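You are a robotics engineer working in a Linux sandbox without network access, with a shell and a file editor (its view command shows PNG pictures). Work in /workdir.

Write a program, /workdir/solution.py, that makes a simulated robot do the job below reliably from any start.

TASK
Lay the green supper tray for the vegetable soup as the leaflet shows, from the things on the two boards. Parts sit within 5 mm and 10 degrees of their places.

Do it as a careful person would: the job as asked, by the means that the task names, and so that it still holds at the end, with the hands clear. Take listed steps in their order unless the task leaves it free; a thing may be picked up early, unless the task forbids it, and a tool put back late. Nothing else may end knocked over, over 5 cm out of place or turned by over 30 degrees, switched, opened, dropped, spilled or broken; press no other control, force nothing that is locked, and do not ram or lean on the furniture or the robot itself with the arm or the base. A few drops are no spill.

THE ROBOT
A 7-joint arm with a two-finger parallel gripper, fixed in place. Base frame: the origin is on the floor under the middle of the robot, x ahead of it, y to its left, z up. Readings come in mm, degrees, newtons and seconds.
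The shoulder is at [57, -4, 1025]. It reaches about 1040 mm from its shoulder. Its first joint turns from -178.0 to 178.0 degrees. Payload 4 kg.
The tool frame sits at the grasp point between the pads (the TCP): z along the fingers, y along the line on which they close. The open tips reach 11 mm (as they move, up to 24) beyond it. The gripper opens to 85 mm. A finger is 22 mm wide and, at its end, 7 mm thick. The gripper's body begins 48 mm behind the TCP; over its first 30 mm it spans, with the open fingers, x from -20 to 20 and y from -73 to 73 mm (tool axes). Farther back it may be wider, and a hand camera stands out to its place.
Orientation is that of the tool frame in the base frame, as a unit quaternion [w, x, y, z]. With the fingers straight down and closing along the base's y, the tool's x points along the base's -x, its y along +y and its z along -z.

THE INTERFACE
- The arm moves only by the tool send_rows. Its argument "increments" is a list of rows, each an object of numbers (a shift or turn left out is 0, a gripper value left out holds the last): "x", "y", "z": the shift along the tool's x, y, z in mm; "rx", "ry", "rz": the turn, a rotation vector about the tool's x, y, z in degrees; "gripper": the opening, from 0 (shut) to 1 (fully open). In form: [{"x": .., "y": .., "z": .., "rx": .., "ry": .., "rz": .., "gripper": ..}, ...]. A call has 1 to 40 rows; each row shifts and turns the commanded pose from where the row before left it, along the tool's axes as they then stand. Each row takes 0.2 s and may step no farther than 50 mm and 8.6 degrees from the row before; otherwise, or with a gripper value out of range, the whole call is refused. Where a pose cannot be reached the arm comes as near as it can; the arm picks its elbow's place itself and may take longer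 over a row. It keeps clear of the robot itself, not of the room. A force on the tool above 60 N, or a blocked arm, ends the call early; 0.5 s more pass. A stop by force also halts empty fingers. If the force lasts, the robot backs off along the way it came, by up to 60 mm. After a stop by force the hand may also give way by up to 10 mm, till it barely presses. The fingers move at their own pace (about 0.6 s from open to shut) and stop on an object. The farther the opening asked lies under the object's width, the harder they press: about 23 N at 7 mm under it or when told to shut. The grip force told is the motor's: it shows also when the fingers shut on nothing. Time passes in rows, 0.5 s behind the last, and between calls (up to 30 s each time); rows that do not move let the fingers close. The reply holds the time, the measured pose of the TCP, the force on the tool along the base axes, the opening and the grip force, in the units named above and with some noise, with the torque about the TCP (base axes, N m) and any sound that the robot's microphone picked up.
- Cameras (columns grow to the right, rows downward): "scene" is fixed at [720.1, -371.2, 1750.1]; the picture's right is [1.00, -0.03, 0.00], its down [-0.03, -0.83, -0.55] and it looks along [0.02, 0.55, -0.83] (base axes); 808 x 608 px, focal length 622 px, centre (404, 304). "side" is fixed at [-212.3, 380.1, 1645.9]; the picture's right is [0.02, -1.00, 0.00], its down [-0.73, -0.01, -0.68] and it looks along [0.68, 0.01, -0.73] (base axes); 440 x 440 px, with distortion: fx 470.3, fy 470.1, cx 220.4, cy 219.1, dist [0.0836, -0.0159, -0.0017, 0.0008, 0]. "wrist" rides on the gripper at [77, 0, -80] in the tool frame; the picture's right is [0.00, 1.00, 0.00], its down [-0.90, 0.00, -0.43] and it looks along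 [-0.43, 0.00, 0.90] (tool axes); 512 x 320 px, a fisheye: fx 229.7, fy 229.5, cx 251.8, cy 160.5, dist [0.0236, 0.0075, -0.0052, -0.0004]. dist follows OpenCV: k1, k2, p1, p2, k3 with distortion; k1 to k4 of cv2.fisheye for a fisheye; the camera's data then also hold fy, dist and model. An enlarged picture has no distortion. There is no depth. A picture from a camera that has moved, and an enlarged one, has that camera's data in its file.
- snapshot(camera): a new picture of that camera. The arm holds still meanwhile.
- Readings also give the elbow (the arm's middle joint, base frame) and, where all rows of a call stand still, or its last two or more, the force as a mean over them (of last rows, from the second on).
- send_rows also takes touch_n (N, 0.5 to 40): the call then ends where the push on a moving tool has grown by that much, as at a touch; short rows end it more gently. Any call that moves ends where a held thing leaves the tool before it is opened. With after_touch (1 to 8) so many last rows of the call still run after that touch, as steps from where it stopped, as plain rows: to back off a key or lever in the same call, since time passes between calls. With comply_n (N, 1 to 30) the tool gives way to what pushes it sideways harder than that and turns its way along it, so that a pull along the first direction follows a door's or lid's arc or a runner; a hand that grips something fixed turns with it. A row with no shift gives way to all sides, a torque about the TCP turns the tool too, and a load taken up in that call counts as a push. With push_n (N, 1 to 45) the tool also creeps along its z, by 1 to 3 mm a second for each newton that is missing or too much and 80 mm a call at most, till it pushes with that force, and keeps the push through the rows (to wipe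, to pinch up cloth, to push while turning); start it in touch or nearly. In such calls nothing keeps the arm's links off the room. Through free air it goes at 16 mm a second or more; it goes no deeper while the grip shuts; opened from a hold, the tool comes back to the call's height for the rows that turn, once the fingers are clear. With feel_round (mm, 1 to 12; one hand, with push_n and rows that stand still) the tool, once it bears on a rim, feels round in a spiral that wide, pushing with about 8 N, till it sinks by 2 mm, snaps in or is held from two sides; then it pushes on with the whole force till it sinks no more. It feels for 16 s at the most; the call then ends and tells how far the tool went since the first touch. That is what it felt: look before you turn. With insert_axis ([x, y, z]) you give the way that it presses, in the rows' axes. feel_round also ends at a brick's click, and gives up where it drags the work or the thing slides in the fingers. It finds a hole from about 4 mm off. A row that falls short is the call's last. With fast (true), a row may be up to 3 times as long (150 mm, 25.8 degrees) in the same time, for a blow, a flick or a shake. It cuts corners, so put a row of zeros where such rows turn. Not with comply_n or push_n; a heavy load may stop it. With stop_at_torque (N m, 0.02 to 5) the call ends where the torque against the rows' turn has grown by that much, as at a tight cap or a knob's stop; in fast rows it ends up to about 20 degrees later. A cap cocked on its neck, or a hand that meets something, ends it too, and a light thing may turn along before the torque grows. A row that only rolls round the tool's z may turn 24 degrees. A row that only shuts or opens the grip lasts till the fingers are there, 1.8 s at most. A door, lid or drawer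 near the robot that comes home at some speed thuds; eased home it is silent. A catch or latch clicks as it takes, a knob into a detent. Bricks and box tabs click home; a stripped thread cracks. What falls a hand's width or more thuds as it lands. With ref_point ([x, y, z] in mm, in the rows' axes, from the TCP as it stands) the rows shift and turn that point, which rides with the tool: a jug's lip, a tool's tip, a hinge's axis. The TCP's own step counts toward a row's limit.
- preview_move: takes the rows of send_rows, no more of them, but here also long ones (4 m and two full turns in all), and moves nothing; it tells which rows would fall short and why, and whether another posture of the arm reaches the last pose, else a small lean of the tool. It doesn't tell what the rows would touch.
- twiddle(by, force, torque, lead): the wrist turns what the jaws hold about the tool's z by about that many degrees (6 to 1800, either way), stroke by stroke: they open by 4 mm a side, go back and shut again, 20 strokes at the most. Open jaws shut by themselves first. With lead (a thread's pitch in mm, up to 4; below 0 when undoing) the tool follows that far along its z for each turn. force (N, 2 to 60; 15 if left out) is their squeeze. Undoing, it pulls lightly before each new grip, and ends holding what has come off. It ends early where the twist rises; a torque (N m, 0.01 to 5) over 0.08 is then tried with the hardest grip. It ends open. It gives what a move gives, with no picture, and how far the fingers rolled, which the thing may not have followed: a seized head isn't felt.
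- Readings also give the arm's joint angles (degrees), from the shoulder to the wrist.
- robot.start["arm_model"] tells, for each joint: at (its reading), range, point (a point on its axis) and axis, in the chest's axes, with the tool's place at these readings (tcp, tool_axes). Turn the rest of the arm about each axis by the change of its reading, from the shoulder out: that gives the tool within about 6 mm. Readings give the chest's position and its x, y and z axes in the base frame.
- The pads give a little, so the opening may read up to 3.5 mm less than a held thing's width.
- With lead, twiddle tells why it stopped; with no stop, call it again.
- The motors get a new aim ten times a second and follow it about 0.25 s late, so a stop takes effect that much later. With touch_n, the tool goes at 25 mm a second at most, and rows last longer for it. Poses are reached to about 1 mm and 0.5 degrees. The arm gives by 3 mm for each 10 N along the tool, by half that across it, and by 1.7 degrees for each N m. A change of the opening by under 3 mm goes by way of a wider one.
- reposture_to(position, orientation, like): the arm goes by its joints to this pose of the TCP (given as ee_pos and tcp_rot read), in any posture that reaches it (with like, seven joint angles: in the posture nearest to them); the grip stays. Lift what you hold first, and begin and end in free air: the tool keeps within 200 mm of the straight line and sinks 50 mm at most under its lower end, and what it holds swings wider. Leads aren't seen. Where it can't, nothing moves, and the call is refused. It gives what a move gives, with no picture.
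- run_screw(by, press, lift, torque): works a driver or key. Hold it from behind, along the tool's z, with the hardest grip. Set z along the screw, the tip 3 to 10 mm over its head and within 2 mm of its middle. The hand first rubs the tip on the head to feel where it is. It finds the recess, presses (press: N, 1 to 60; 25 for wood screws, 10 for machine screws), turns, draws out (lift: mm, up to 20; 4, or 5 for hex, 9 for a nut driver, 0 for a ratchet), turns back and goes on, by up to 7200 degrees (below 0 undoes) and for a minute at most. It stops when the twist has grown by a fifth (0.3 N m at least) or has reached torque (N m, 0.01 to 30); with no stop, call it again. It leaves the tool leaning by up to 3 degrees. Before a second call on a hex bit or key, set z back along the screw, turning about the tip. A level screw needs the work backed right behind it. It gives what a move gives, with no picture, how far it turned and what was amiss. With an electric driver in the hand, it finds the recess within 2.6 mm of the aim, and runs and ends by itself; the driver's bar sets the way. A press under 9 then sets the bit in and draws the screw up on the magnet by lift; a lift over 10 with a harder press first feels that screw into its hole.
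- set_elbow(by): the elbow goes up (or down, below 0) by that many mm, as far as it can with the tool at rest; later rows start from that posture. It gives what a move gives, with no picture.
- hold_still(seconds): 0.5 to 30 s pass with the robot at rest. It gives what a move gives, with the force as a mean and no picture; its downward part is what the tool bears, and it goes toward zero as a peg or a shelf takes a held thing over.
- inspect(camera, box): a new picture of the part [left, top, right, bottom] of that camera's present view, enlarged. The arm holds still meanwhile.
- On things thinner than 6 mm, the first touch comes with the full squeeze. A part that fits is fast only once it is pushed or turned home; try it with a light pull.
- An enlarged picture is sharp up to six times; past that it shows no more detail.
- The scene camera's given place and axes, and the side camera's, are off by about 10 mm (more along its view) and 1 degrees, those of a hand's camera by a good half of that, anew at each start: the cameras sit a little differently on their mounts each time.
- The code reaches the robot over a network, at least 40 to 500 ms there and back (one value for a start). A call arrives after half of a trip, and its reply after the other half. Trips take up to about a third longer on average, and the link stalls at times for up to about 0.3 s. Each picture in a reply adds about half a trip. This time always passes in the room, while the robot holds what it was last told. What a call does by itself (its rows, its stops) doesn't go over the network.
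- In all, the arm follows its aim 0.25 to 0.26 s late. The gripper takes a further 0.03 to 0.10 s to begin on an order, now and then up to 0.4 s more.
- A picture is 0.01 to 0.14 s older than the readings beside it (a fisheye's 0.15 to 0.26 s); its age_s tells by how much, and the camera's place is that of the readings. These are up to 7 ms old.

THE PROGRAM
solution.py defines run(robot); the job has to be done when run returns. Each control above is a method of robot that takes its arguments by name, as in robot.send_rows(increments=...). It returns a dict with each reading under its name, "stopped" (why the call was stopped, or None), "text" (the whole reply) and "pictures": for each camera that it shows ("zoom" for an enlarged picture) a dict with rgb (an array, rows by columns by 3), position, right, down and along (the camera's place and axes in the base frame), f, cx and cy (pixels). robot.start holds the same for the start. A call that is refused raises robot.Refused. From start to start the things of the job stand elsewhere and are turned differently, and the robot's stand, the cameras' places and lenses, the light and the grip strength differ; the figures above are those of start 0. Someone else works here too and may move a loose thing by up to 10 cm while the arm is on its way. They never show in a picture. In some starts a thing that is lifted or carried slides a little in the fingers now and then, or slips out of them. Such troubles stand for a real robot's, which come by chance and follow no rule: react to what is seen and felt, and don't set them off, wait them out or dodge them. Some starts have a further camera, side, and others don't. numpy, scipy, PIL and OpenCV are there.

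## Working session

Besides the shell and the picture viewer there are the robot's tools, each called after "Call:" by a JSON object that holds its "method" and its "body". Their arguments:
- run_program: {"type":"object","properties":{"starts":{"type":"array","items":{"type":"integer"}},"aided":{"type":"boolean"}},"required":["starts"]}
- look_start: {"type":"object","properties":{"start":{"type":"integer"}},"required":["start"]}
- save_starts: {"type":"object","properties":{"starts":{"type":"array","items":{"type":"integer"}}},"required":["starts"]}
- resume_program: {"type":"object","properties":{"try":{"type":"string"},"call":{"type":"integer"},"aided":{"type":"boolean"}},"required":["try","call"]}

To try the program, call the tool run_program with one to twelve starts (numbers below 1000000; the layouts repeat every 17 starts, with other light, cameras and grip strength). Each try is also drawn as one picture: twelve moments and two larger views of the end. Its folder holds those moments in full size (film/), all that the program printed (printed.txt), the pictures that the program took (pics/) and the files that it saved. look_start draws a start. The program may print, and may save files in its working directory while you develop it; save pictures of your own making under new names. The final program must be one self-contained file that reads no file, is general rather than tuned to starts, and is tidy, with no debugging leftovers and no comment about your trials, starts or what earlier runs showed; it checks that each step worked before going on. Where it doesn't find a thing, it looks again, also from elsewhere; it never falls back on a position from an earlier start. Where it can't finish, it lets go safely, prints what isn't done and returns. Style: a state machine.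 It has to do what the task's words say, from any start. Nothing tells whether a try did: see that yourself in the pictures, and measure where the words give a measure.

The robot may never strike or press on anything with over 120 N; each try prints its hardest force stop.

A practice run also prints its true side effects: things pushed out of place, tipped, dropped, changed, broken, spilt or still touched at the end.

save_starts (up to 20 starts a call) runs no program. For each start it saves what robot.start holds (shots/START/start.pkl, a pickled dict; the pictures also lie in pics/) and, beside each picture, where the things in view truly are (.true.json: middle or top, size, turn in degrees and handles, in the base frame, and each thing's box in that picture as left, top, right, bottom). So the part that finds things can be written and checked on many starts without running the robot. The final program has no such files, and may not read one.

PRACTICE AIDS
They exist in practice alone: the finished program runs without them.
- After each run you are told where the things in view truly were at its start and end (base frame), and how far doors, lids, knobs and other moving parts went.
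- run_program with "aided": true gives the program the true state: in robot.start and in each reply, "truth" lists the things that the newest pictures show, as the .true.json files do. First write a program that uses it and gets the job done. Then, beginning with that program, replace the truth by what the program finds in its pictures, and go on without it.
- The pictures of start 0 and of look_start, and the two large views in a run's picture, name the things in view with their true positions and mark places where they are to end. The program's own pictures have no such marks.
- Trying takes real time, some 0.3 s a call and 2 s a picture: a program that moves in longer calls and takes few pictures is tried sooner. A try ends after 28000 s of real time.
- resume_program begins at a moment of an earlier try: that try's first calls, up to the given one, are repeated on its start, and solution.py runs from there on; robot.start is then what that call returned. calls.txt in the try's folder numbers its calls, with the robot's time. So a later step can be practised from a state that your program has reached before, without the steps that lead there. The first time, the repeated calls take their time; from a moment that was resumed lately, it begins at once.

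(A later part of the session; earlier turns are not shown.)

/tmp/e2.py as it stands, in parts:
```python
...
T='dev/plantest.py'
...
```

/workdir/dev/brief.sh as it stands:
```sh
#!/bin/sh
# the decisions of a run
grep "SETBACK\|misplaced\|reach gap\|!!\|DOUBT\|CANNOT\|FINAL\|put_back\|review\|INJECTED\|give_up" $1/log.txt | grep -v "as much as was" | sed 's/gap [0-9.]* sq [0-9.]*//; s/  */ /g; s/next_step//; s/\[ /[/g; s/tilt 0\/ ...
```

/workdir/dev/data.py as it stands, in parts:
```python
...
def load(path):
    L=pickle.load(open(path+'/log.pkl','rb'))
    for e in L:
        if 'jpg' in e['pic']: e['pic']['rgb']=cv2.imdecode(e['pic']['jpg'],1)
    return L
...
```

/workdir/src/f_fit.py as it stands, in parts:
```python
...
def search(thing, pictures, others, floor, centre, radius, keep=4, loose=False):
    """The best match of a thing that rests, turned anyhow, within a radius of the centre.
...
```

```bash
cd /workdir; python -m dev.score runs/020_*; for r in runs/020_*; do echo $r; sh dev/brief.sh $r 150 | grep  "SETB\|!!\|put_back\|CANNOT"; done; grep -n "cruet block" runs/020_start122/log.txt | sed -n 1,48p | cut -c1-190; sh dev/brief.sh runs/020_start120 | grep saucer; sh dev/brief.sh runs/020_start121 | grep "bowl"
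```

```text
020_start120 max 2.9 mm 1 deg | block 0.0 olive 1.7 salt 0.9 pepper 1.0 almond 0.5 saucer 1.4 bowl 1.4 rack 2.9 t1 2.4 t2 2.2 t3 1.6 spoon 1.9
020_start121 max 3.2 mm 1 deg | block 1.8 olive 2.0 salt 2.5 pepper 1.2 almond 1.1 saucer 1.0 bowl 3.2 rack 2.4 t1 2.4 t2 1.7 t3 1.0 spoon 0.9
020_start122 max 2.7 mm 1 deg | block 0.8 olive 1.3 salt 1.0 pepper 1.8 almond 0.6 saucer 0.2 bowl 1.3 rack 2.7 t1 1.4 t2 1.3 t3 1.3 spoon 0.8
020_start124 max 3.3 mm 0 deg | block 2.1 olive 2.5 salt 1.8 pepper 2.3 almond 3.3 saucer 1.1 bowl 0.2 rack 0.7 t1 1.0 t2 1.7 t3 1.2 spoon 0.5
runs/020_start120
runs/020_start121
runs/020_start122
 169.3 SETBACK it is not to be seen in the hand
runs/020_start124
22: 111.8    search cruet block n3 0.83/0.79/3.0  at [786.5 129.7 751.9] lean 0 ERR [-0.5 -0.3 -0.1] tilt 0/0 yaw 0.2 5.3s
38: 111.8 cruet block look gap 85.0 sq 0.0 
40: 149.8    track cruet block n1 0.84/0.56/1.0  at [786.4 130.  751.9] lean 0 moved 0.3 ERR [-0.6 -0.  -0.1] tilt 0/0 yaw 0.2 0.7s
41: 149.8 cruet block choose_grasp gap 85.0 sq 0.1 
42: 149.8 cruet block reach gap 85.0 sq 0.1 score 24.2 w54 pick -44 [-14. -14.   0.] place -46 call 33
44: 160.3    track cruet block n1 0.87/0.67/0.7  at [786.6 129.7 751.9] lean 0 moved 0.3 ERR [-0.4 -0.3 -0.1] tilt 0/0 yaw 0.1 0.7s
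45: 165.9 cruet block grip gap 66.4 sq 0.0 
47: 169.3    track cruet block n1 0.40/0.67/0.6 NOTGOOD at [787.1 128.9 774.3] lean 3 moved 5.8 ERR [-36.9  33.9  -5.7] tilt 3/0 yaw 0.3 0.7s
48: 169.3    track cruet block n1 0.49/0.60/0.6  at [790.1 126.9 779.5] lean 0 moved 5.2 ERR [-33.9  31.9  -0.5] tilt 0/0 yaw -0.3 0.2s
50: 169.3 cruet block recover gap 54.1 sq 37.9 
51: 171.4 cruet block carry gap 54.1 sq 37.6 
54: 178.3    track cruet block n1 0.44/0.73/0.6  at [600.  363.9 766.6] lean 4 moved 5.7 ERR [-35.   35.9  -6.4] tilt 4/0 yaw 0.4 0.7s
55: 178.3    track cruet block n1 0.53/0.66/0.6  at [602.8 362.1 771.8] lean 1 moved 4.6 ERR [-32.2  34.1  -1.2] tilt 1/0 yaw -0.3 0.2s
56: 178.3 cruet block set_down gap 54.1 sq 38.1 
58: 188.6 cruet block release gap 54.1 sq 38.0 seat err [-0.3 -0.2  0.5] F [ 0.6 -0.3  0.1]
59: 191.8 cruet block check gap 58.2 sq 0.1 
64: 211.9    track cruet block n3 0.44/0.48/3.0  at [600.  364.4 746.1] lean 0 moved 0.6 ERR [-33.   33.4  -0.9] tilt 0/0 yaw -0.1 0.7s
65: 211.9    search cruet block n3 0.91/0.62/3.0  at [632.5 330.5 746.1] lean 0 ERR [-0.5 -0.5 -0.9] tilt 0/0 yaw -0.2 3.4s
69: 237.1    track cruet block n3 0.45/0.54/3.0  at [600.2 364.3 746.1] lean 0 moved 0.8 ERR [-32.8  33.3  -0.9] tilt 0/0 yaw -0.1 2.1s
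70: 237.1    search cruet block n3 0.90/0.67/3.0  at [632.7 330.5 746.1] lean 0 ERR [-0.3 -0.5 -0.9] tilt 0/0 yaw -0.2 3.5s
71: 237.1 cruet block next_step gap 85.2 sq 0.0 misplaced [47.7  0.2] out/side 47.7 -0.5 ERR [-0.3 -0.5 -0.9] tilt 0/0 yaw -0.2 TRAY ERR [-0.1 -0.2 -0.1] tilt 0/0 yaw 0.0
72: 237.1 cruet block choose_grasp gap 85.2 sq 0.0 
73: 237.1 cruet block reach gap 85.2 sq 0.0 score 33.2 w54 pick -46 [-7. -7.  0.] place -46
75: 255.4    track cruet block n1 0.92/0.72/1.0  at [632.6 330.6 746.1] lean 0 moved 0.1 ERR [-0.4 -0.4 -0.9] tilt 0/0 yaw -0.2 0.7s
76: 259.6 cruet block grip gap 66.3 sq 0.1 
78: 262.9    track cruet block n1 0.93/0.62/0.8  at [632.4 330.7 774.5] lean 0 moved 1.0 ERR [ 0.4 -0.3 -0.5] tilt 0/0 yaw -0.2 0.8s
79: 262.9 cruet block carry gap 53.8 sq 37.7 
82: 267.2    track cruet block n1 0.94/0.63/0.8  at [599.4 364.6 773.8] lean 0 moved 0.2 ERR [ 0.4 -0.4 -0.2] tilt 0/0 yaw 0.1 0.8s
83: 267.2 cruet block set_down gap 53.8 sq 38.0 
85: 274.8 cruet block release gap 53.8 sq 37.9 seat err [0.2 1.1 0.8] F [-1.   1.2 -0.1]
86: 278.3 cruet block check gap 58.6 sq 0.2 
91: 299.2    track cruet block n3 0.91/0.69/3.0  at [599.8 365.9 746.1] lean 0 moved 0.9 ERR [-0.2 -0.1 -0.9] tilt 0/0 yaw 0.1 0.8s
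92: 299.2 cruet block next_step gap 85.1 sq 0.0 misplaced [0.9 0. ] out/side -0.6 0.6 ERR [-0.2 -0.1 -0.9] tilt 0/0 yaw 0.1 TRAY ERR [-0.  -0.1 -0.1] tilt 0/0 yaw 0.0
116: 379.3    track cruet block n3 0.87/0.64/2.8  at [599.8 365.9 746.1] lean 0 moved 0.0 ERR [-0.2 -0.1 -0.9] tilt 0/0 yaw 0.0 2.0s
142: 451.8    track cruet block n3 0.87/0.69/2.6  at [599.9 365.8 746.1] lean 0 moved 0.1 ERR [-0.1 -0.2 -0.9] tilt 0/0 yaw 0.0 2.1s
167: 525.2    track cruet block n3 0.83/0.53/2.2  at [600.  365.8 746.1] lean 0 moved 0.1 ERR [ 0.  -0.2 -0.9] tilt 0/0 yaw 0.0 1.8s
192: 597.5    track cruet block n3 0.77/0.73/1.9  at [600.1 365.8 746.1] lean 0 moved 0.1 ERR [ 0.1 -0.2 -0.9] tilt 0/0 yaw 0.0 1.7s
383:1105.9    track cruet block n3 0.89/0.73/2.0  at [599.7 365.7 746.1] lean 0 moved 0.4 ERR [-0.3 -0.3 -0.9] tilt 0/0 yaw 0.1 0.4s
 534.6 saucer reach score 22.1 w4 pick -19 [33. -11. 0.] place -15 call 192
 611.9 saucer  misplaced [3.8 0. ] out/side 3.8 -0.1 ERR [0.7 -0.3 -0.7] TRAY ERR [-0. -0.8 0.1] yaw -0.3
 611.9 saucer reach score 31.7 w4 pick 15 [48. 13. 0.] place 15
 677.1 saucer  misplaced [0.3 0. ] out/side -0.1 0.3 ERR [-0. -0.5 -0.7] TRAY ERR [-0. -0.7 0.1] yaw -0.3
1165.9 FINAL [('cruet ', 0.8, 0.3), ('salt p', 1.2, 0.0), ('pepper', 1.1, 0.0), ('olive ', 1.4, 0.0), ('almond', 1.2, 0.0), ('saucer', 0.7, 0.0), ('bowl', 0.9, 0.0), ('to
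 660.4 bowl reach score 35.6 w4 pick 63 [-4. -8. 0.] place 58 call 247
 719.4 bowl  misplaced [2.6 0. ] out/side 2.2 -1.3 ERR [-1. -0.3 -0.1] TRAY ERR [-1. 0.5 0.2] yaw 0.2
1141.0 FINAL [('cruet ', 1.1, 0.2), ('salt p', 0.8, 0.0), ('pepper', 1.5, 0.0), ('olive ', 0.2, 0.0), ('almond', 0.7, 0.0), ('saucer', 0.8, 0.0), ('bowl', 2.7, 0.0), ('to
```

```bash
cd /workdir; cat dev/mv.py; python - <<'EOF'
import pickle,numpy as np,glob
for r in sorted(glob.glob('runs/01[0-9]*')+glob.glob('runs/02*')):
    try: T=pickle.load(open(r+'/trace.pkl','rb'))
    except Exception: continue
    last={}; prev=None
    for t in T:
        if not t[-1] or t[3] is None: continue
        for q in t[-1]:
            if q['name'] in('toast half','beech board'): continue
            c=np.array(q['centre'],float); n=q['name']
            if n in last and np.linalg.norm(c-last[n][0])>15 and abs(c[2]-last[n][0][2])<1.5 and t[4]<2.5 and last[n][3]<2.5 and any(s in t[1] for s in('look','reach','grip','check','survey','review')) and t[0]-last[n][1]<45:
                print(r[5:],n,t[1],'t %.0f-%.0f'%(last[n][1],t[0]),'moved',(c-last[n][0]).round(),'tcp rel before',(last[n][2]-last[n][0]).round(),'after',(t[2][:3,3]-last[n][0]).round())
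            last[n]=(c,t[0],t[2][:3,3],t[4])
EOF
```

```text
from dev.lib import *
# when did each thing move while not near the hand?
T=pickle.load(open(sys.argv[1]+'/trace.pkl','rb')); last={}
for t,st,tool,gap,sq,F,j,truth in T:
    for q in truth or []:
        n=q['name']
        if n not in NAMES: continue
        c=np.array(q['centre'])
        if n in last and np.linalg.norm(c-last[n][1])>=float(sys.argv[2]) and not (NAMES.get(n,'?') in st and any(k in st for k in('grip','carry','set_down','put_back'))):
            print(f"{last[n][0]:.0f}-{t:.0f} {st}: {n} {last[n][1]} -> {c} yaw {last[n][2]}->{q.get('yaw')} tcp {last[n][3]} -> {tool[:3,3].round()}")
        last[n]=(t,c,q.get('yaw'),tool[:3,3].round())Traceback (most recent call last):
  File "<stdin>", line 11, in <module>
TypeError: '<' not supported between instances of 'list' and 'float'
```

```bash
cd /workdir; python - <<'EOF'
import pickle,numpy as np,glob
for r in sorted(glob.glob('runs/01[2-9]*')+glob.glob('runs/02*')):
    try: T=pickle.load(open(r+'/trace.pkl','rb'))
    except Exception: continue
    last={}; prev=None
    for t in T:
        if not t[-1] or t[3] is None or len(t)!=8: continue
        for q in t[-1]:
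            if q['name'] in('toast half','beech board'): continue
            c=np.array(q['centre'],float); n=q['name']
            if n in last and np.linalg.norm(c-last[n][0])>15 and abs(c[2]-last[n][0][2])<1.5 and t[4]<2.5 and last[n][3]<2.5 and any(s in t[1] for s in('look','reach','grip','check','survey','review')) and t[0]-last[n][1]<45:
                print(r[5:],n,t[1],'t %.0f-%.0f'%(last[n][1],t[0]),'moved',(c-last[n][0]).round(),'tcp rel before',(last[n][2]-last[n][0]).round(),'after',(t[2][:3,3]-last[n][0]).round())
            last[n]=(c,t[0],t[2][:3,3],t[4])
EOF
cat > /tmp/st.py <<'EOF'
import re,glob,collections,numpy as np
S=collections.defaultdict(list)
for r in glob.glob('runs/01[679]*')+glob.glob('runs/02*'):
    st=''
    for l in open(r+'/log.txt'):
        m=re.match(r'\s*[\d.]+ (\S.*) (\w+) gap',l)
        if m and not l[7:].startswith('  '): st=(m[1],m[2])
        m=re.search(r'track (.*) n(\d) ([\d.]+)/([\d.]+)/([\d.]+)',l)
        if m and st and m[1]==st[0] and st[1] in('grip','carry','reach','look','check'): S[m[1].split()[-1] if 'cruet b' not in m[1] else 'block',{'carry':'grip'}.get(st[1],st[1])].append(float(m[3]))
for k in sorted(S): print(k,len(S[k]),np.percentile(S[k],[0,5,25,50,95]).round(2))
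EOF
python /tmp/st.py
```

```text
012_start1 soup bowl  survey t 11-15 moved [ 307. -702.    0.] tcp rel before [-202. -336.  204.] after [  34. -537.  212.]
012_start1 soup bowl  survey t 15-24 moved [-307.  702.    0.] tcp rel before [-272.  165.  212.] after [-494.  373.  212.]
012_start1 soup bowl  survey t 24-69 moved [ 307. -702.    0.] tcp rel before [-188. -329.  212.] after [  97. -492.  204.]
012_start1 tumbler  survey t 86-86 moved [-120.   50.    0.] tcp rel before [-135. -283.  186.] after [-135. -283.  186.]
012_start1 soup bowl  survey t 73-90 moved [-307.  702.    0.] tcp rel before [-214.  119.  181.] after [-596.  605.  181.]
012_start1 tumbler  survey t 96-96 moved [120. -50.   0.] tcp rel before [-101. -307.  163.] after [-101. -307.  163.]
012_start1 tumbler cruet block look t 96-127 moved [-120.   50.    0.] tcp rel before [-221. -257.  163.] after [-221. -257.  163.]
012_start1 tumbler cruet block look t 127-127 moved [120. -50.   0.] tcp rel before [-101. -307.  163.] after [-101. -307.  163.]
012_start1 soup bowl pepper pot look t 257-261 moved [ 307. -702.    0.] tcp rel before [-137. -224.  159.] after [  66. -469.  160.]
012_start1 soup bowl almond oil cruet look t 363-367 moved [ 307. -702.    0.] tcp rel before [-166. -193.  186.] after [  19. -515.  188.]
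012_start1 tumbler saucer look t 426-426 moved [-120.   50.    0.] tcp rel before [-151. -207.  119.] after [-151. -207.  119.]
012_start1 tumbler saucer reach t 426-430 moved [120. -50.   0.] tcp rel before [ -31. -257.  119.] after [ -31. -257.  120.]
012_start1 tumbler saucer reach t 430-430 moved [-120.   50.    0.] tcp rel before [-151. -207.  120.] after [-151. -207.  120.]
012_start1 tumbler saucer reach t 436-436 moved [120. -50.   0.] tcp rel before [ -49. -273.   25.] after [ -49. -273.   25.]
012_start1 tumbler saucer reach t 436-439 moved [-120.   50.    0.] tcp rel before [-169. -223.   25.] after [-170. -220.   24.]
012_start1 tumbler saucer reach t 439-439 moved [120. -50.   0.] tcp rel before [ -50. -270.   24.] after [ -50. -270.   24.]
012_start1 tumbler saucer reach t 439-440 moved [-120.   50.    0.] tcp rel before [-170. -220.   24.] after [-170. -220.   24.]
012_start1 tumbler saucer reach t 440-440 moved [120. -50.   0.] tcp rel before [ -50. -270.   24.] after [ -50. -270.   24.]
012_start1 tumbler saucer reach t 440-442 moved [-120.   50.    0.] tcp rel before [-170. -220.   24.] after [-169. -220.   23.]
012_start1 tumbler saucer reach t 442-442 moved [120. -50.   0.] tcp rel before [ -49. -270.   23.] after [ -49. -270.   23.]
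012_start1 tumbler saucer reach t 442-443 moved [-120.   50.    0.] tcp rel before [-169. -220.   23.] after [-169. -220.    9.]
012_start1 tumbler saucer reach t 443-443 moved [120. -50.   0.] tcp rel before [ -49. -270.    9.] after [ -49. -270.    9.]
012_start1 tumbler saucer reach t 443-444 moved [-120.   50.    0.] tcp rel before [-169. -220.    9.] after [-169. -220.   10.]
012_start1 tumbler saucer reach t 444-444 moved [120. -50.   0.] tcp rel before [ -49. -270.   10.] after [ -49. -270.   10.]
012_start1 tumbler saucer reach t 444-446 moved [-120.   50.    0.] tcp rel before [-169. -220.   10.] after [-170. -221.    9.]
012_start1 tumbler saucer reach t 446-446 moved [120. -50.   0.] tcp rel before [ -50. -271.    9.] after [ -50. -271.    9.]
012_start1 tumbler saucer reach t 446-447 moved [-120.   50.    0.] tcp rel before [-170. -221.    9.] after [-169. -220.   10.]
012_start1 tumbler saucer reach t 447-447 moved [120. -50.   0.] tcp rel before [ -49. -270.   10.] after [ -49. -270.   10.]
012_start1 tumbler saucer reach t 447-449 moved [-120.   50.    0.] tcp rel before [-169. -220.   10.] after [-160. -207.   -6.]
012_start1 tumbler saucer reach t 449-449 moved [120. -50.   0.] tcp rel before [ -40. -257.   -6.] after [ -40. -257.   -6.]
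013_start2 tumbler  survey t 35-35 moved [-121.   50.    0.] tcp rel before [-161. -310.  194.] after [-161. -310.  194.]
013_start2 tumbler  survey t 35-68 moved [121. -50.   0.] tcp rel before [ -40. -360.  194.] after [ -15. -342.  185.]
013_start2 tumbler  survey t 68-68 moved [-121.   50.    0.] tcp rel before [-136. -292.  185.] after [-136. -292.  185.]
013_start2 tumbler  survey t 78-78 moved [121. -50.   0.] tcp rel before [-102. -316.  162.] after [-102. -316.  162.]
013_start2 soup bowl  survey t 71-85 moved [ 349. -721.    0.] tcp rel before [-291. -107.  180.] after [  83. -510.  204.]
013_start2 soup bowl pepper pot look t 255-259 moved [ 349. -721.    0.] tcp rel before [-100. -210.  158.] after [  54. -484.  157.]
013_start2 soup bowl almond oil cruet look t 394-398 moved [ 349. -721.    0.] tcp rel before [-130. -178.  186.] after [   0. -530.  186.]
013_start2 tumbler saucer look t 464-464 moved [-121.   50.    0.] tcp rel before [-160. -221.  118.] after [-160. -221.  118.]
013_start2 tumbler saucer reach t 464-470 moved [121. -50.   0.] tcp rel before [ -38. -271.  118.] after [ -38. -271.  118.]
013_start2 tumbler saucer reach t 470-470 moved [-121.   50.    0.] tcp rel before [-159. -221.  118.] after [-159. -221.  118.]
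013_start2 tumbler saucer reach t 470-477 moved [121. -50.   0.] tcp rel before [ -38. -271.  118.] after [ -38. -290.   24.]
013_start2 tumbler saucer reach t 477-477 moved [-121.   50.    0.] tcp rel before [-159. -240.   24.] after [-159. -240.   24.]
013_start2 tumbler saucer reach t 477-479 moved [121. -50.   0.] tcp rel before [ -38. -290.   24.] after [ -36. -288.   24.]
013_start2 tumbler saucer reach t 479-479 moved [-121.   50.    0.] tcp rel before [-157. -238.   24.] after [-157. -238.   24.]
013_start2 tumbler saucer reach t 479-480 moved [121. -50.   0.] tcp rel before [ -36. -288.   24.] after [ -38. -289.   22.]
013_start2 tumbler saucer reach t 480-480 moved [-121.   50.    0.] tcp rel before [-159. -239.   22.] after [-159. -239.   22.]
013_start2 tumbler saucer reach t 480-482 moved [121. -50.   0.] tcp rel before [ -38. -289.   22.] after [ -37. -289.   23.]
013_start2 tumbler saucer reach t 482-482 moved [-121.   50.    0.] tcp rel before [-158. -239.   23.] after [-158. -239.   23.]
013_start2 tumbler saucer reach t 482-483 moved [121. -50.   0.] tcp rel before [ -37. -289.   23.] after [ -38. -288.   10.]
013_start2 tumbler saucer reach t 483-483 moved [-121.   50.    0.] tcp rel before [-159. -238.   10.] after [-159. -238.   10.]
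013_start2 tumbler saucer reach t 483-485 moved [121. -50.   0.] tcp rel before [ -38. -288.   10.] after [ -37. -287.   11.]
013_start2 tumbler saucer reach t 485-485 moved [-121.   50.    0.] tcp rel before [-158. -237.   11.] after [-158. -237.   11.]
013_start2 tumbler saucer reach t 485-486 moved [121. -50.   0.] tcp rel before [ -37. -287.   11.] after [ -37. -290.   10.]
013_start2 tumbler saucer reach t 486-486 moved [-121.   50.    0.] tcp rel before [-158. -240.   10.] after [-158. -240.   10.]
013_start2 tumbler saucer reach t 486-488 moved [121. -50.   0.] tcp rel before [ -37. -290.   10.] after [ -37. -288.   11.]
013_start2 tumbler saucer reach t 488-488 moved [-121.   50.    0.] tcp rel before [-158. -238.   11.] after [-158. -238.   11.]
013_start2 tumbler saucer reach t 488-490 moved [121. -50.   0.] tcp rel before [ -37. -288.   11.] after [ -34. -274.   -6.]
013_start2 tumbler saucer reach t 490-490 moved [-121.   50.    0.] tcp rel before [-155. -224.   -6.] after [-155. -224.   -6.]
014_start2 tumbler  survey t 36-36 moved [-121.   50.    0.] tcp rel before [-161. -310.  194.] after [-161. -310.  194.]
014_start2 tumbler  survey t 36-68 moved [121. -50.   0.] tcp rel before [ -40. -360.  194.] after [ -15. -342.  185.]
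014_start2 tumbler  survey t 68-68 moved [-121.   50.    0.] tcp rel before [-136. -292.  185.] after [-136. -292.  185.]
014_start2 tumbler  survey t 79-79 moved [121. -50.   0.] tcp rel before [-102. -316.  161.] after [-102. -316.  161.]
014_start2 soup bowl  survey t 72-86 moved [ 349. -721.    0.] tcp rel before [-292. -107.  180.] after [  84. -509.  204.]
014_start2 soup bowl pepper pot look t 257-262 moved [ 349. -721.    0.] tcp rel before [-100. -209.  158.] after [  53. -484.  158.]
014_start2 soup bowl almond oil cruet look t 383-388 moved [ 349. -721.    0.] tcp rel before [-131. -176.  185.] after [   0. -530.  186.]
014_start2 tumbler saucer look t 454-454 moved [121. -50.   0.] tcp rel before [ -39. -266.  117.] after [ -39. -266.  117.]
014_start2 tumbler saucer reach t 454-460 moved [-121.   50.    0.] tcp rel before [-160. -216.  117.] after [-160. -216.  117.]
014_start2 tumbler saucer reach t 460-460 moved [121. -50.   0.] tcp rel before [ -39. -266.  117.] after [ -39. -266.  117.]
014_start2 tumbler saucer reach t 466-466 moved [-121.   50.    0.] tcp rel before [-157. -236.   23.] after [-157. -236.   23.]
014_start2 tumbler saucer reach t 466-468 moved [121. -50.   0.] tcp rel before [ -36. -286.   23.] after [ -38. -289.   23.]
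014_start2 tumbler saucer reach t 468-468 moved [-121.   50.    0.] tcp rel before [-159. -239.   23.] after [-159. -239.   23.]
014_start2 tumbler saucer reach t 468-470 moved [121. -50.   0.] tcp rel before [ -38. -289.   23.] after [ -36. -289.    9.]
014_start2 tumbler saucer reach t 470-470 moved [-121.   50.    0.] tcp rel before [-157. -239.    9.] after [-157. -239.    9.]
014_start2 tumbler saucer reach t 470-471 moved [121. -50.   0.] tcp rel before [ -36. -289.    9.] after [ -37. -289.   11.]
014_start2 tumbler saucer reach t 471-471 moved [-121.   50.    0.] tcp rel before [-158. -239.   11.] after [-158. -239.   11.]
014_start2 tumbler saucer reach t 471-473 moved [121. -50.   0.] tcp rel before [ -37. -289.   11.] after [ -38. -289.   10.]
014_start2 tumbler saucer reach t 473-473 moved [-121.   50.    0.] tcp rel before [-159. -239.   10.] after [-159. -239.   10.]
014_start2 tumbler saucer reach t 473-474 moved [121. -50.   0.] tcp rel before [ -38. -289.   10.] after [ -37. -288.   10.]
014_start2 tumbler saucer reach t 474-474 moved [-121.   50.    0.] tcp rel before [-158. -238.   10.] after [-158. -238.   10.]
014_start2 tumbler saucer reach t 474-476 moved [121. -50.   0.] tcp rel before [ -37. -288.   10.] after [ -34. -272.   -6.]
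014_start2 tumbler saucer reach t 476-476 moved [-121.   50.    0.] tcp rel before [-155. -222.   -6.] after [-155. -222.   -6.]
014_start2 tumbler bowl reach t 592-592 moved [-121.   50.    0.] tcp rel before [ -75. -234.   56.] after [ -75. -234.   56.]
014_start2 tumbler bowl reach t 592-594 moved [121. -50.   0.] tcp rel before [  46. -284.   56.] after [  45. -282.   58.]
014_start2 tumbler bowl reach t 594-594 moved [-121.   50.    0.] tcp rel before [ -76. -232.   58.] after [ -76. -232.   58.]
014_start2 tumbler bowl reach t 594-595 moved [121. -50.   0.] tcp rel before [  45. -282.   58.] after [  47. -282.   57.]
014_start2 tumbler bowl reach t 595-595 moved [-121.   50.    0.] tcp rel before [ -74. -232.   57.] after [ -74. -232.   57.]
014_start2 tumbler bowl reach t 595-597 moved [121. -50.   0.] tcp rel before [  47. -282.   57.] after [  47. -283.   57.]
014_start2 tumbler bowl reach t 597-597 moved [-121.   50.    0.] tcp rel before [ -74. -233.   57.] after [ -74. -233.   57.]
014_start2 tumbler bowl reach t 597-598 moved [121. -50.   0.] tcp rel before [  47. -283.   57.] after [  47. -283.   44.]
014_start2 tumbler bowl reach t 598-598 moved [-121.   50.    0.] tcp rel before [ -74. -233.   44.] after [ -74. -233.   44.]
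014_start2 tumbler bowl reach t 598-599 moved [121. -50.   0.] tcp rel before [  47. -283.   44.] after [  45. -282.   46.]
014_start2 tumbler bowl reach t 599-599 moved [-121.   50.    0.] tcp rel before [ -76. -232.   46.] after [ -76. -232.   46.]
014_start2 tumbler bowl reach t 599-601 moved [121. -50.   0.] tcp rel before [  45. -282.   46.] after [  46. -283.   45.]
014_start2 tumbler bowl reach t 601-601 moved [-121.   50.    0.] tcp rel before [ -75. -233.   45.] after [ -75. -233.   45.]
014_start2 tumbler bowl reach t 601-602 moved [121. -50.   0.] tcp rel before [  46. -283.   45.] after [  46. -282.   45.]
014_start2 tumbler bowl reach t 602-602 moved [-121.   50.    0.] tcp rel before [ -75. -232.   45.] after [ -75. -232.   45.]
014_start2 tumbler bowl reach t 602-604 moved [121. -50.   0.] tcp rel before [  46. -282.   45.] after [  49. -284.   22.]
014_start2 tumbler bowl reach t 604-604 moved [-121.   50.    0.] tcp rel before [ -72. -234.   22.] after [ -72. -234.   22.]
014_start2 tumbler spoon look t 919-919 moved [121. -50.   0.] tcp rel before [ -95. -360.  122.] after [ -95. -360.  122.]
014_start2 tumbler spoon reach t 919-924 moved [-121.   50.    0.] tcp rel before [-216. -310.  122.] after [-216. -310.  122.]
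014_start2 tumbler spoon reach t 924-924 moved [121. -50.   0.] tcp rel before [ -95. -360.  122.] after [ -95. -360.  122.]
014_start2 tumbler spoon reach t 929-929 moved [-121.   50.    0.] tcp rel before [-161. -284.   28.] after [-161. -284.   28.]
014_start2 tumbler spoon reach t 929-932 moved [121. -50.   0.] tcp rel before [ -40. -334.   28.] after [ -43. -334.   32.]
014_start2 tumbler spoon reach t 932-932 moved [-121.   50.    0.] tcp rel before [-164. -284.   32.] after [-164. -284.   32.]
014_start2 tumbler spoon reach t 932-933 moved [121. -50.   0.] tcp rel before [ -43. -334.   32.] after [ -43. -334.   31.]
014_start2 tumbler spoon reach t 933-933 moved [-121.   50.    0.] tcp rel before [-164. -284.   31.] after [-164. -284.   31.]
014_start2 tumbler spoon reach t 933-935 moved [121. -50.   0.] tcp rel before [ -43. -334.   31.] after [ -43. -334.   30.]
014_start2 tumbler spoon reach t 935-935 moved [-121.   50.    0.] tcp rel before [-164. -284.   30.] after [-164. -284.   30.]
014_start2 tumbler spoon reach t 935-936 moved [121. -50.   0.] tcp rel before [ -43. -334.   30.] after [ -44. -335.   11.]
014_start2 tumbler spoon reach t 936-936 moved [-121.   50.    0.] tcp rel before [-165. -285.   11.] after [-165. -285.   11.]
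014_start2 tumbler spoon reach t 936-938 moved [121. -50.   0.] tcp rel before [ -44. -335.   11.] after [ -43. -334.   10.]
014_start2 tumbler spoon reach t 938-938 moved [-121.   50.    0.] tcp rel before [-164. -284.   10.] after [-164. -284.   10.]
014_start2 tumbler spoon reach t 938-939 moved [121. -50.   0.] tcp rel before [ -43. -334.   10.] after [ -43. -335.   11.]
014_start2 tumbler spoon reach t 939-939 moved [-121.   50.    0.] tcp rel before [-164. -285.   11.] after [-164. -285.   11.]
014_start2 tumbler spoon reach t 939-941 moved [121. -50.   0.] tcp rel before [ -43. -335.   11.] after [ -43. -335.  -11.]
014_start2 tumbler spoon reach t 941-941 moved [-121.   50.    0.] tcp rel before [-164. -285.  -11.] after [-164. -285.  -11.]
014_start3 soup bowl  survey t 15-19 moved [ 324. -685.    0.] tcp rel before [-182. -306.  204.] after [  54. -508.  211.]
014_start3 soup bowl  survey t 19-29 moved [-324.  685.    0.] tcp rel before [-270.  177.  211.] after [-493.  387.  212.]
014_start3 soup bowl  survey t 39-75 moved [ 324. -685.    0.] tcp rel before [-364.  -98.  212.] after [  79. -516.  204.]
< truncated lines 120-913 >
....   11.]
020_start121 tumbler spoon reach t 1054-1057 moved [120. -50.   0.] tcp rel before [ -51. -329.   11.] after [ -51. -329.  -10.]
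020_start121 tumbler spoon reach t 1057-1057 moved [-120.   50.    0.] tcp rel before [-171. -279.  -10.] after [-171. -279.  -10.]
020_start122 soup bowl  survey t 14-18 moved [ 324. -685.    0.] tcp rel before [-181. -304.  204.] after [  49. -510.  213.]
020_start122 soup bowl  survey t 18-26 moved [-324.  685.    0.] tcp rel before [-275.  175.  213.] after [-574.  533.  147.]
020_start122 soup bowl  survey t 46-82 moved [ 324. -685.    0.] tcp rel before [-359.  -93.  210.] after [  77. -519.  204.]
020_start122 tumbler  survey t 101-101 moved [-121.   50.    0.] tcp rel before [-126. -310.  183.] after [-126. -310.  183.]
020_start122 soup bowl  survey t 87-105 moved [-324.  685.    0.] tcp rel before [-254.   77.  180.] after [-606.  558.  179.]
020_start122 tumbler  survey t 112-112 moved [121. -50.   0.] tcp rel before [ -90. -332.  160.] after [ -90. -332.  160.]
020_start122 tumbler cruet block look t 112-143 moved [-121.   50.    0.] tcp rel before [-211. -282.  160.] after [-211. -282.  160.]
020_start122 tumbler cruet block look t 143-143 moved [121. -50.   0.] tcp rel before [ -90. -332.  160.] after [ -90. -332.  160.]
020_start122 soup bowl cruet block look t 105-150 moved [ 324. -685.    0.] tcp rel before [-282. -127.  179.] after [ 109. -455.  141.]
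020_start122 cruet block cruet block reach t 160-163 moved [ 32. -40.   0.] tcp rel before [ 21. -22.  53.] after [ 22. -22.  50.]
020_start122 soup bowl salt pot look t 291-315 moved [ 324. -685.    0.] tcp rel before [-113. -158.  128.] after [ -53. -500.  158.]
020_start122 soup bowl pepper pot look t 371-390 moved [ 324. -685.    0.] tcp rel before [-131. -144.  150.] after [  46. -496.  268.]
020_start122 soup bowl almond oil cruet look t 517-537 moved [ 324. -685.    0.] tcp rel before [-168. -115.  179.] after [  -2. -543.  186.]
020_start122 tumbler saucer look t 609-609 moved [-121.   50.    0.] tcp rel before [-143. -235.  116.] after [-143. -235.  116.]
020_start122 tumbler saucer reach t 609-615 moved [121. -50.   0.] tcp rel before [ -22. -285.  116.] after [ -22. -285.  116.]
020_start122 tumbler saucer reach t 615-615 moved [-121.   50.    0.] tcp rel before [-143. -235.  116.] after [-143. -235.  116.]
020_start122 tumbler saucer reach t 615-621 moved [121. -50.   0.] tcp rel before [ -22. -285.  116.] after [ -21. -308.   20.]
020_start122 tumbler saucer reach t 621-621 moved [-121.   50.    0.] tcp rel before [-142. -258.   20.] after [-142. -258.   20.]
020_start122 tumbler saucer reach t 621-623 moved [121. -50.   0.] tcp rel before [ -21. -308.   20.] after [ -21. -307.   23.]
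020_start122 tumbler saucer reach t 623-623 moved [-121.   50.    0.] tcp rel before [-142. -257.   23.] after [-142. -257.   23.]
020_start122 tumbler saucer reach t 623-625 moved [121. -50.   0.] tcp rel before [ -21. -307.   23.] after [ -21. -309.   22.]
020_start122 tumbler saucer reach t 625-625 moved [-121.   50.    0.] tcp rel before [-142. -259.   22.] after [-142. -259.   22.]
020_start122 tumbler saucer reach t 625-626 moved [121. -50.   0.] tcp rel before [ -21. -309.   22.] after [ -21. -308.   23.]
020_start122 tumbler saucer reach t 626-626 moved [-121.   50.    0.] tcp rel before [-142. -258.   23.] after [-142. -258.   23.]
020_start122 tumbler saucer reach t 626-627 moved [121. -50.   0.] tcp rel before [ -21. -308.   23.] after [ -21. -308.    9.]
020_start122 tumbler saucer reach t 627-627 moved [-121.   50.    0.] tcp rel before [-142. -258.    9.] after [-142. -258.    9.]
020_start122 tumbler saucer reach t 627-630 moved [121. -50.   0.] tcp rel before [ -21. -308.    9.] after [ -17. -294.   -6.]
020_start122 tumbler saucer reach t 630-630 moved [-121.   50.    0.] tcp rel before [-138. -244.   -6.] after [-138. -244.   -6.]
020_start122 tumbler spoon look t 1026-1026 moved [121. -50.   0.] tcp rel before [ -84. -374.  126.] after [ -84. -374.  126.]
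020_start122 tumbler spoon reach t 1026-1028 moved [-121.   50.    0.] tcp rel before [-205. -324.  126.] after [-205. -324.  126.]
020_start122 tumbler spoon reach t 1028-1028 moved [121. -50.   0.] tcp rel before [ -84. -374.  126.] after [ -84. -374.  126.]
020_start122 tumbler spoon reach t 1034-1034 moved [-121.   50.    0.] tcp rel before [-159. -294.   32.] after [-159. -294.   32.]
020_start122 tumbler spoon reach t 1034-1036 moved [121. -50.   0.] tcp rel before [ -38. -344.   32.] after [ -37. -344.   11.]
020_start122 tumbler spoon reach t 1036-1036 moved [-121.   50.    0.] tcp rel before [-158. -294.   11.] after [-158. -294.   11.]
020_start122 tumbler spoon reach t 1036-1037 moved [121. -50.   0.] tcp rel before [ -37. -344.   11.] after [ -38. -344.   12.]
020_start122 tumbler spoon reach t 1037-1037 moved [-121.   50.    0.] tcp rel before [-159. -294.   12.] after [-159. -294.   12.]
020_start122 tumbler spoon reach t 1037-1039 moved [121. -50.   0.] tcp rel before [ -38. -344.   12.] after [ -38. -345.   11.]
020_start122 tumbler spoon reach t 1039-1039 moved [-121.   50.    0.] tcp rel before [-159. -295.   11.] after [-159. -295.   11.]
020_start122 tumbler spoon reach t 1039-1040 moved [121. -50.   0.] tcp rel before [ -38. -345.   11.] after [ -38. -344.   12.]
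020_start122 tumbler spoon reach t 1040-1040 moved [-121.   50.    0.] tcp rel before [-159. -294.   12.] after [-159. -294.   12.]
020_start122 tumbler spoon reach t 1040-1042 moved [121. -50.   0.] tcp rel before [ -38. -344.   12.] after [ -39. -344.  -11.]
020_start122 tumbler spoon reach t 1042-1042 moved [-121.   50.    0.] tcp rel before [-160. -294.  -11.] after [-160. -294.  -11.]
020_start124 soup bowl  survey t 16-24 moved [-287.  738.    0.] tcp rel before [-200.  230.  213.] after [-532.  554.  146.]
020_start124 tumbler  survey t 99-99 moved [-121.   50.    0.] tcp rel before [-129. -298.  183.] after [-129. -298.  183.]
020_start124 soup bowl  survey t 85-103 moved [-287.  738.    0.] tcp rel before [-194.  132.  180.] after [-571.  626.  180.]
020_start124 tumbler  survey t 110-110 moved [121. -50.   0.] tcp rel before [ -93. -321.  161.] after [ -93. -321.  161.]
020_start124 tumbler cruet block look t 110-141 moved [-121.   50.    0.] tcp rel before [-214. -271.  161.] after [-214. -271.  161.]
020_start124 tumbler cruet block look t 141-141 moved [121. -50.   0.] tcp rel before [ -93. -321.  161.] after [ -93. -321.  161.]
020_start124 soup bowl salt pot look t 207-230 moved [ 287. -738.    0.] tcp rel before [-133. -172.  128.] after [ -30. -495.  158.]
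020_start124 soup bowl pepper pot look t 282-301 moved [ 287. -738.    0.] tcp rel before [-153. -158.  150.] after [  68. -494.  268.]
020_start124 soup bowl almond oil cruet look t 437-457 moved [ 287. -738.    0.] tcp rel before [-195. -136.  179.] after [  19. -541.  185.]
020_start124 tumbler saucer look t 524-524 moved [-121.   50.    0.] tcp rel before [-157. -226.  115.] after [-157. -226.  115.]
020_start124 tumbler saucer reach t 524-530 moved [121. -50.   0.] tcp rel before [ -36. -276.  115.] after [ -36. -276.  115.]
020_start124 tumbler saucer reach t 530-530 moved [-121.   50.    0.] tcp rel before [-156. -226.  115.] after [-156. -226.  115.]
020_start124 tumbler saucer reach t 530-536 moved [121. -50.   0.] tcp rel before [ -36. -276.  115.] after [ -25. -301.   18.]
020_start124 tumbler saucer reach t 536-536 moved [-121.   50.    0.] tcp rel before [-146. -251.   18.] after [-146. -251.   18.]
020_start124 tumbler saucer reach t 536-538 moved [121. -50.   0.] tcp rel before [ -25. -301.   18.] after [ -26. -300.   24.]
020_start124 tumbler saucer reach t 538-538 moved [-121.   50.    0.] tcp rel before [-146. -250.   24.] after [-146. -250.   24.]
020_start124 tumbler saucer reach t 538-539 moved [121. -50.   0.] tcp rel before [ -26. -300.   24.] after [ -24. -300.   23.]
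020_start124 tumbler saucer reach t 539-539 moved [-121.   50.    0.] tcp rel before [-145. -250.   23.] after [-145. -250.   23.]
020_start124 tumbler saucer reach t 539-541 moved [121. -50.   0.] tcp rel before [ -24. -300.   23.] after [ -25. -301.   22.]
020_start124 tumbler saucer reach t 541-541 moved [-121.   50.    0.] tcp rel before [-146. -251.   22.] after [-146. -251.   22.]
020_start124 tumbler saucer reach t 541-542 moved [121. -50.   0.] tcp rel before [ -25. -301.   22.] after [ -25. -300.    9.]
020_start124 tumbler saucer reach t 542-542 moved [-121.   50.    0.] tcp rel before [-146. -250.    9.] after [-146. -250.    9.]
020_start124 tumbler saucer reach t 542-543 moved [121. -50.   0.] tcp rel before [ -25. -300.    9.] after [ -24. -300.    9.]
020_start124 tumbler saucer reach t 543-543 moved [-121.   50.    0.] tcp rel before [-145. -250.    9.] after [-145. -250.    9.]
020_start124 tumbler saucer reach t 543-545 moved [121. -50.   0.] tcp rel before [ -24. -300.    9.] after [ -25. -300.    9.]
020_start124 tumbler saucer reach t 545-545 moved [-121.   50.    0.] tcp rel before [-146. -250.    9.] after [-146. -250.    9.]
020_start124 tumbler saucer reach t 545-547 moved [121. -50.   0.] tcp rel before [ -25. -300.    9.] after [ -23. -285.   -7.]
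020_start124 tumbler saucer reach t 547-547 moved [-121.   50.    0.] tcp rel before [-144. -235.   -7.] after [-144. -235.   -7.]
020_start124 tumbler bowl reach t 630-630 moved [-121.   50.    0.] tcp rel before [ -61. -227.   58.] after [ -61. -227.   58.]
020_start124 tumbler bowl reach t 630-632 moved [121. -50.   0.] tcp rel before [  60. -277.   58.] after [  61. -275.   56.]
020_start124 tumbler bowl reach t 632-632 moved [-121.   50.    0.] tcp rel before [ -60. -225.   56.] after [ -60. -225.   56.]
020_start124 tumbler bowl reach t 632-634 moved [121. -50.   0.] tcp rel before [  61. -275.   56.] after [  61. -274.   58.]
020_start124 tumbler bowl reach t 634-634 moved [-121.   50.    0.] tcp rel before [ -60. -224.   58.] after [ -60. -224.   58.]
020_start124 tumbler bowl reach t 634-635 moved [121. -50.   0.] tcp rel before [  61. -274.   58.] after [  61. -275.   58.]
020_start124 tumbler bowl reach t 635-635 moved [-121.   50.    0.] tcp rel before [ -60. -225.   58.] after [ -60. -225.   58.]
020_start124 tumbler bowl reach t 635-636 moved [121. -50.   0.] tcp rel before [  61. -275.   58.] after [  61. -276.   45.]
020_start124 tumbler bowl reach t 636-636 moved [-121.   50.    0.] tcp rel before [ -60. -226.   45.] after [ -60. -226.   45.]
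020_start124 tumbler bowl reach t 636-638 moved [121. -50.   0.] tcp rel before [  61. -276.   45.] after [  61. -275.   45.]
020_start124 tumbler bowl reach t 638-638 moved [-121.   50.    0.] tcp rel before [ -60. -225.   45.] after [ -60. -225.   45.]
020_start124 tumbler bowl reach t 638-640 moved [121. -50.   0.] tcp rel before [  61. -275.   45.] after [  64. -277.   23.]
020_start124 tumbler bowl reach t 640-640 moved [-121.   50.    0.] tcp rel before [ -57. -227.   23.] after [ -57. -227.   23.]
020_start124 tumbler spoon look t 990-990 moved [121. -50.   0.] tcp rel before [ -86. -373.  127.] after [ -86. -373.  127.]
020_start124 tumbler spoon reach t 990-992 moved [-121.   50.    0.] tcp rel before [-207. -323.  127.] after [-207. -323.  127.]
020_start124 tumbler spoon reach t 992-992 moved [121. -50.   0.] tcp rel before [ -86. -373.  127.] after [ -86. -373.  127.]
020_start124 tumbler spoon reach t 998-998 moved [-121.   50.    0.] tcp rel before [-152. -293.   32.] after [-152. -293.   32.]
020_start124 tumbler spoon reach t 998-1000 moved [121. -50.   0.] tcp rel before [ -31. -343.   32.] after [ -30. -343.   31.]
020_start124 tumbler spoon reach t 1000-1000 moved [-121.   50.    0.] tcp rel before [-151. -293.   31.] after [-151. -293.   31.]
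020_start124 tumbler spoon reach t 1000-1001 moved [121. -50.   0.] tcp rel before [ -30. -343.   31.] after [ -31. -342.   32.]
020_start124 tumbler spoon reach t 1001-1001 moved [-121.   50.    0.] tcp rel before [-152. -292.   32.] after [-152. -292.   32.]
020_start124 tumbler spoon reach t 1001-1003 moved [121. -50.   0.] tcp rel before [ -31. -342.   32.] after [ -31. -343.   30.]
020_start124 tumbler spoon reach t 1003-1003 moved [-121.   50.    0.] tcp rel before [-152. -293.   30.] after [-152. -293.   30.]
020_start124 tumbler spoon reach t 1003-1004 moved [121. -50.   0.] tcp rel before [ -31. -343.   30.] after [ -29. -343.   12.]
020_start124 tumbler spoon reach t 1004-1004 moved [-121.   50.    0.] tcp rel before [-150. -293.   12.] after [-150. -293.   12.]
020_start124 tumbler spoon reach t 1004-1006 moved [121. -50.   0.] tcp rel before [ -29. -343.   12.] after [ -31. -344.   11.]
020_start124 tumbler spoon reach t 1006-1006 moved [-121.   50.    0.] tcp rel before [-152. -294.   11.] after [-152. -294.   11.]
020_start124 tumbler spoon reach t 1006-1007 moved [121. -50.   0.] tcp rel before [ -31. -344.   11.] after [ -31. -342.   12.]
020_start124 tumbler spoon reach t 1007-1007 moved [-121.   50.    0.] tcp rel before [-152. -292.   12.] after [-152. -292.   12.]
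020_start124 tumbler spoon reach t 1007-1009 moved [121. -50.   0.] tcp rel before [ -31. -342.   12.] after [ -30. -343.  -11.]
020_start124 tumbler spoon reach t 1009-1009 moved [-121.   50.    0.] tcp rel before [-151. -293.  -11.] after [-151. -293.  -11.]
('block', 'check') 15 [0.44 0.45 0.88 0.89 0.93]
('block', 'grip') 31 [0.4  0.46 0.88 0.91 0.94]
('block', 'look') 15 [0.1  0.58 0.8  0.82 0.85]
('block', 'reach') 15 [0.82 0.82 0.86 0.86 0.9 ]
('bowl', 'check') 14 [0.73 0.75 0.85 0.9  0.92]
('bowl', 'grip') 28 [0.8  0.83 0.84 0.86 0.89]
('bowl', 'look') 15 [0.06 0.11 0.9  0.92 0.93]
('bowl', 'reach') 15 [0.08 0.57 0.86 0.87 0.9 ]
('cruet', 'check') 26 [0.61 0.63 0.65 0.68 0.72]
('cruet', 'grip') 52 [0.67 0.71 0.74 0.76 0.81]
('cruet', 'look') 26 [0.75 0.76 0.79 0.8  0.82]
('cruet', 'reach') 26 [0.65 0.7  0.74 0.76 0.79]
('pot', 'check') 26 [0.59 0.6  0.66 0.7  0.86]
('pot', 'grip') 54 [0.55 0.59 0.72 0.82 0.89]
('pot', 'look') 26 [0.63 0.64 0.68 0.72 0.89]
('pot', 'reach') 26 [0.61 0.66 0.69 0.76 0.86]
('rack', 'check') 13 [0.48 0.5  0.56 0.57 0.62]
('rack', 'grip') 26 [0.63 0.64 0.66 0.69 0.75]
('rack', 'look') 13 [0.62 0.62 0.66 0.68 0.71]
('rack', 'reach') 13 [0.63 0.63 0.66 0.68 0.7 ]
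('saucer', 'check') 17 [0.73 0.75 0.83 0.9  0.93]
('saucer', 'grip') 36 [0.83 0.84 0.89 0.92 0.94]
('saucer', 'look') 15 [0.78 0.78 0.8  0.82 0.93]
('saucer', 'reach') 19 [0.61 0.7  0.76 0.83 0.88]
('spoon', 'check') 13 [0.68 0.69 0.73 0.75 0.79]
('spoon', 'grip') 26 [0.79 0.8  0.83 0.84 0.87]
('spoon', 'look') 13 [0.89 0.89 0.89 0.9  0.9 ]
('spoon', 'reach') 13 [0.87 0.87 0.88 0.88 0.89]
('toast', 'check') 39 [0.68 0.71 0.73 0.76 0.81]
('toast', 'grip') 78 [0.76 0.78 0.82 0.87 0.93]
('toast', 'look') 39 [0.79 0.82 0.85 0.86 0.89]
('toast', 'reach') 39 [0.62 0.69 0.74 0.8  0.84]
```

```bash
cd /workdir; cat > /tmp/st2.py <<'EOF'
import re,glob,collections,numpy as np
S=collections.defaultdict(list)
for r in glob.glob('runs/01[6789]*/log.txt')+glob.glob('runs/02*/log.txt'):
    for l in open(r):
        m=re.search(r'[\d.]+ (\S.*) release .*seat err \[(.*?)\]',l)
        if m: S[m[1].split()[-1]].append([float(x) for x in m[2].split()])
for k in sorted(S): a=np.array(S[k]); print(k,len(a),'z',np.percentile(a[:,2],[0,10,50,90,100]).round(1),'xy',np.percentile(np.hypot(*a.T[:2]),[50,90,100]).round(1))
EOF
python /tmp/st2.py
```

```text
block 15 z [-0.2 -0.1  0.3  0.9  1.2] xy [0.5 1.1 1.2]
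bowl 15 z [-1.3 -1.  -0.1  0.6  1.9] xy [0.7 1.3 1.9]
cruet 28 z [0.8 1.  1.4 2.1 2.6] xy [0.7 1.2 1.4]
pot 28 z [-0.3 -0.2  0.3  0.7  2.6] xy [0.6 1.3 1.9]
rack 13 z [-0.3 -0.1  0.3  0.9  1. ] xy [0.6 1.1 1.5]
saucer 20 z [-1.6 -1.2  0.2  1.1  1.8] xy [0.6 1.4 2.1]
spoon 13 z [-2.2  0.6  1.8  2.5  2.6] xy [0.3 1.  1.1]
toast 39 z [-2.1 -1.2 -0.3  1.8  6.8] xy [0.6 1.4 1.7]
```

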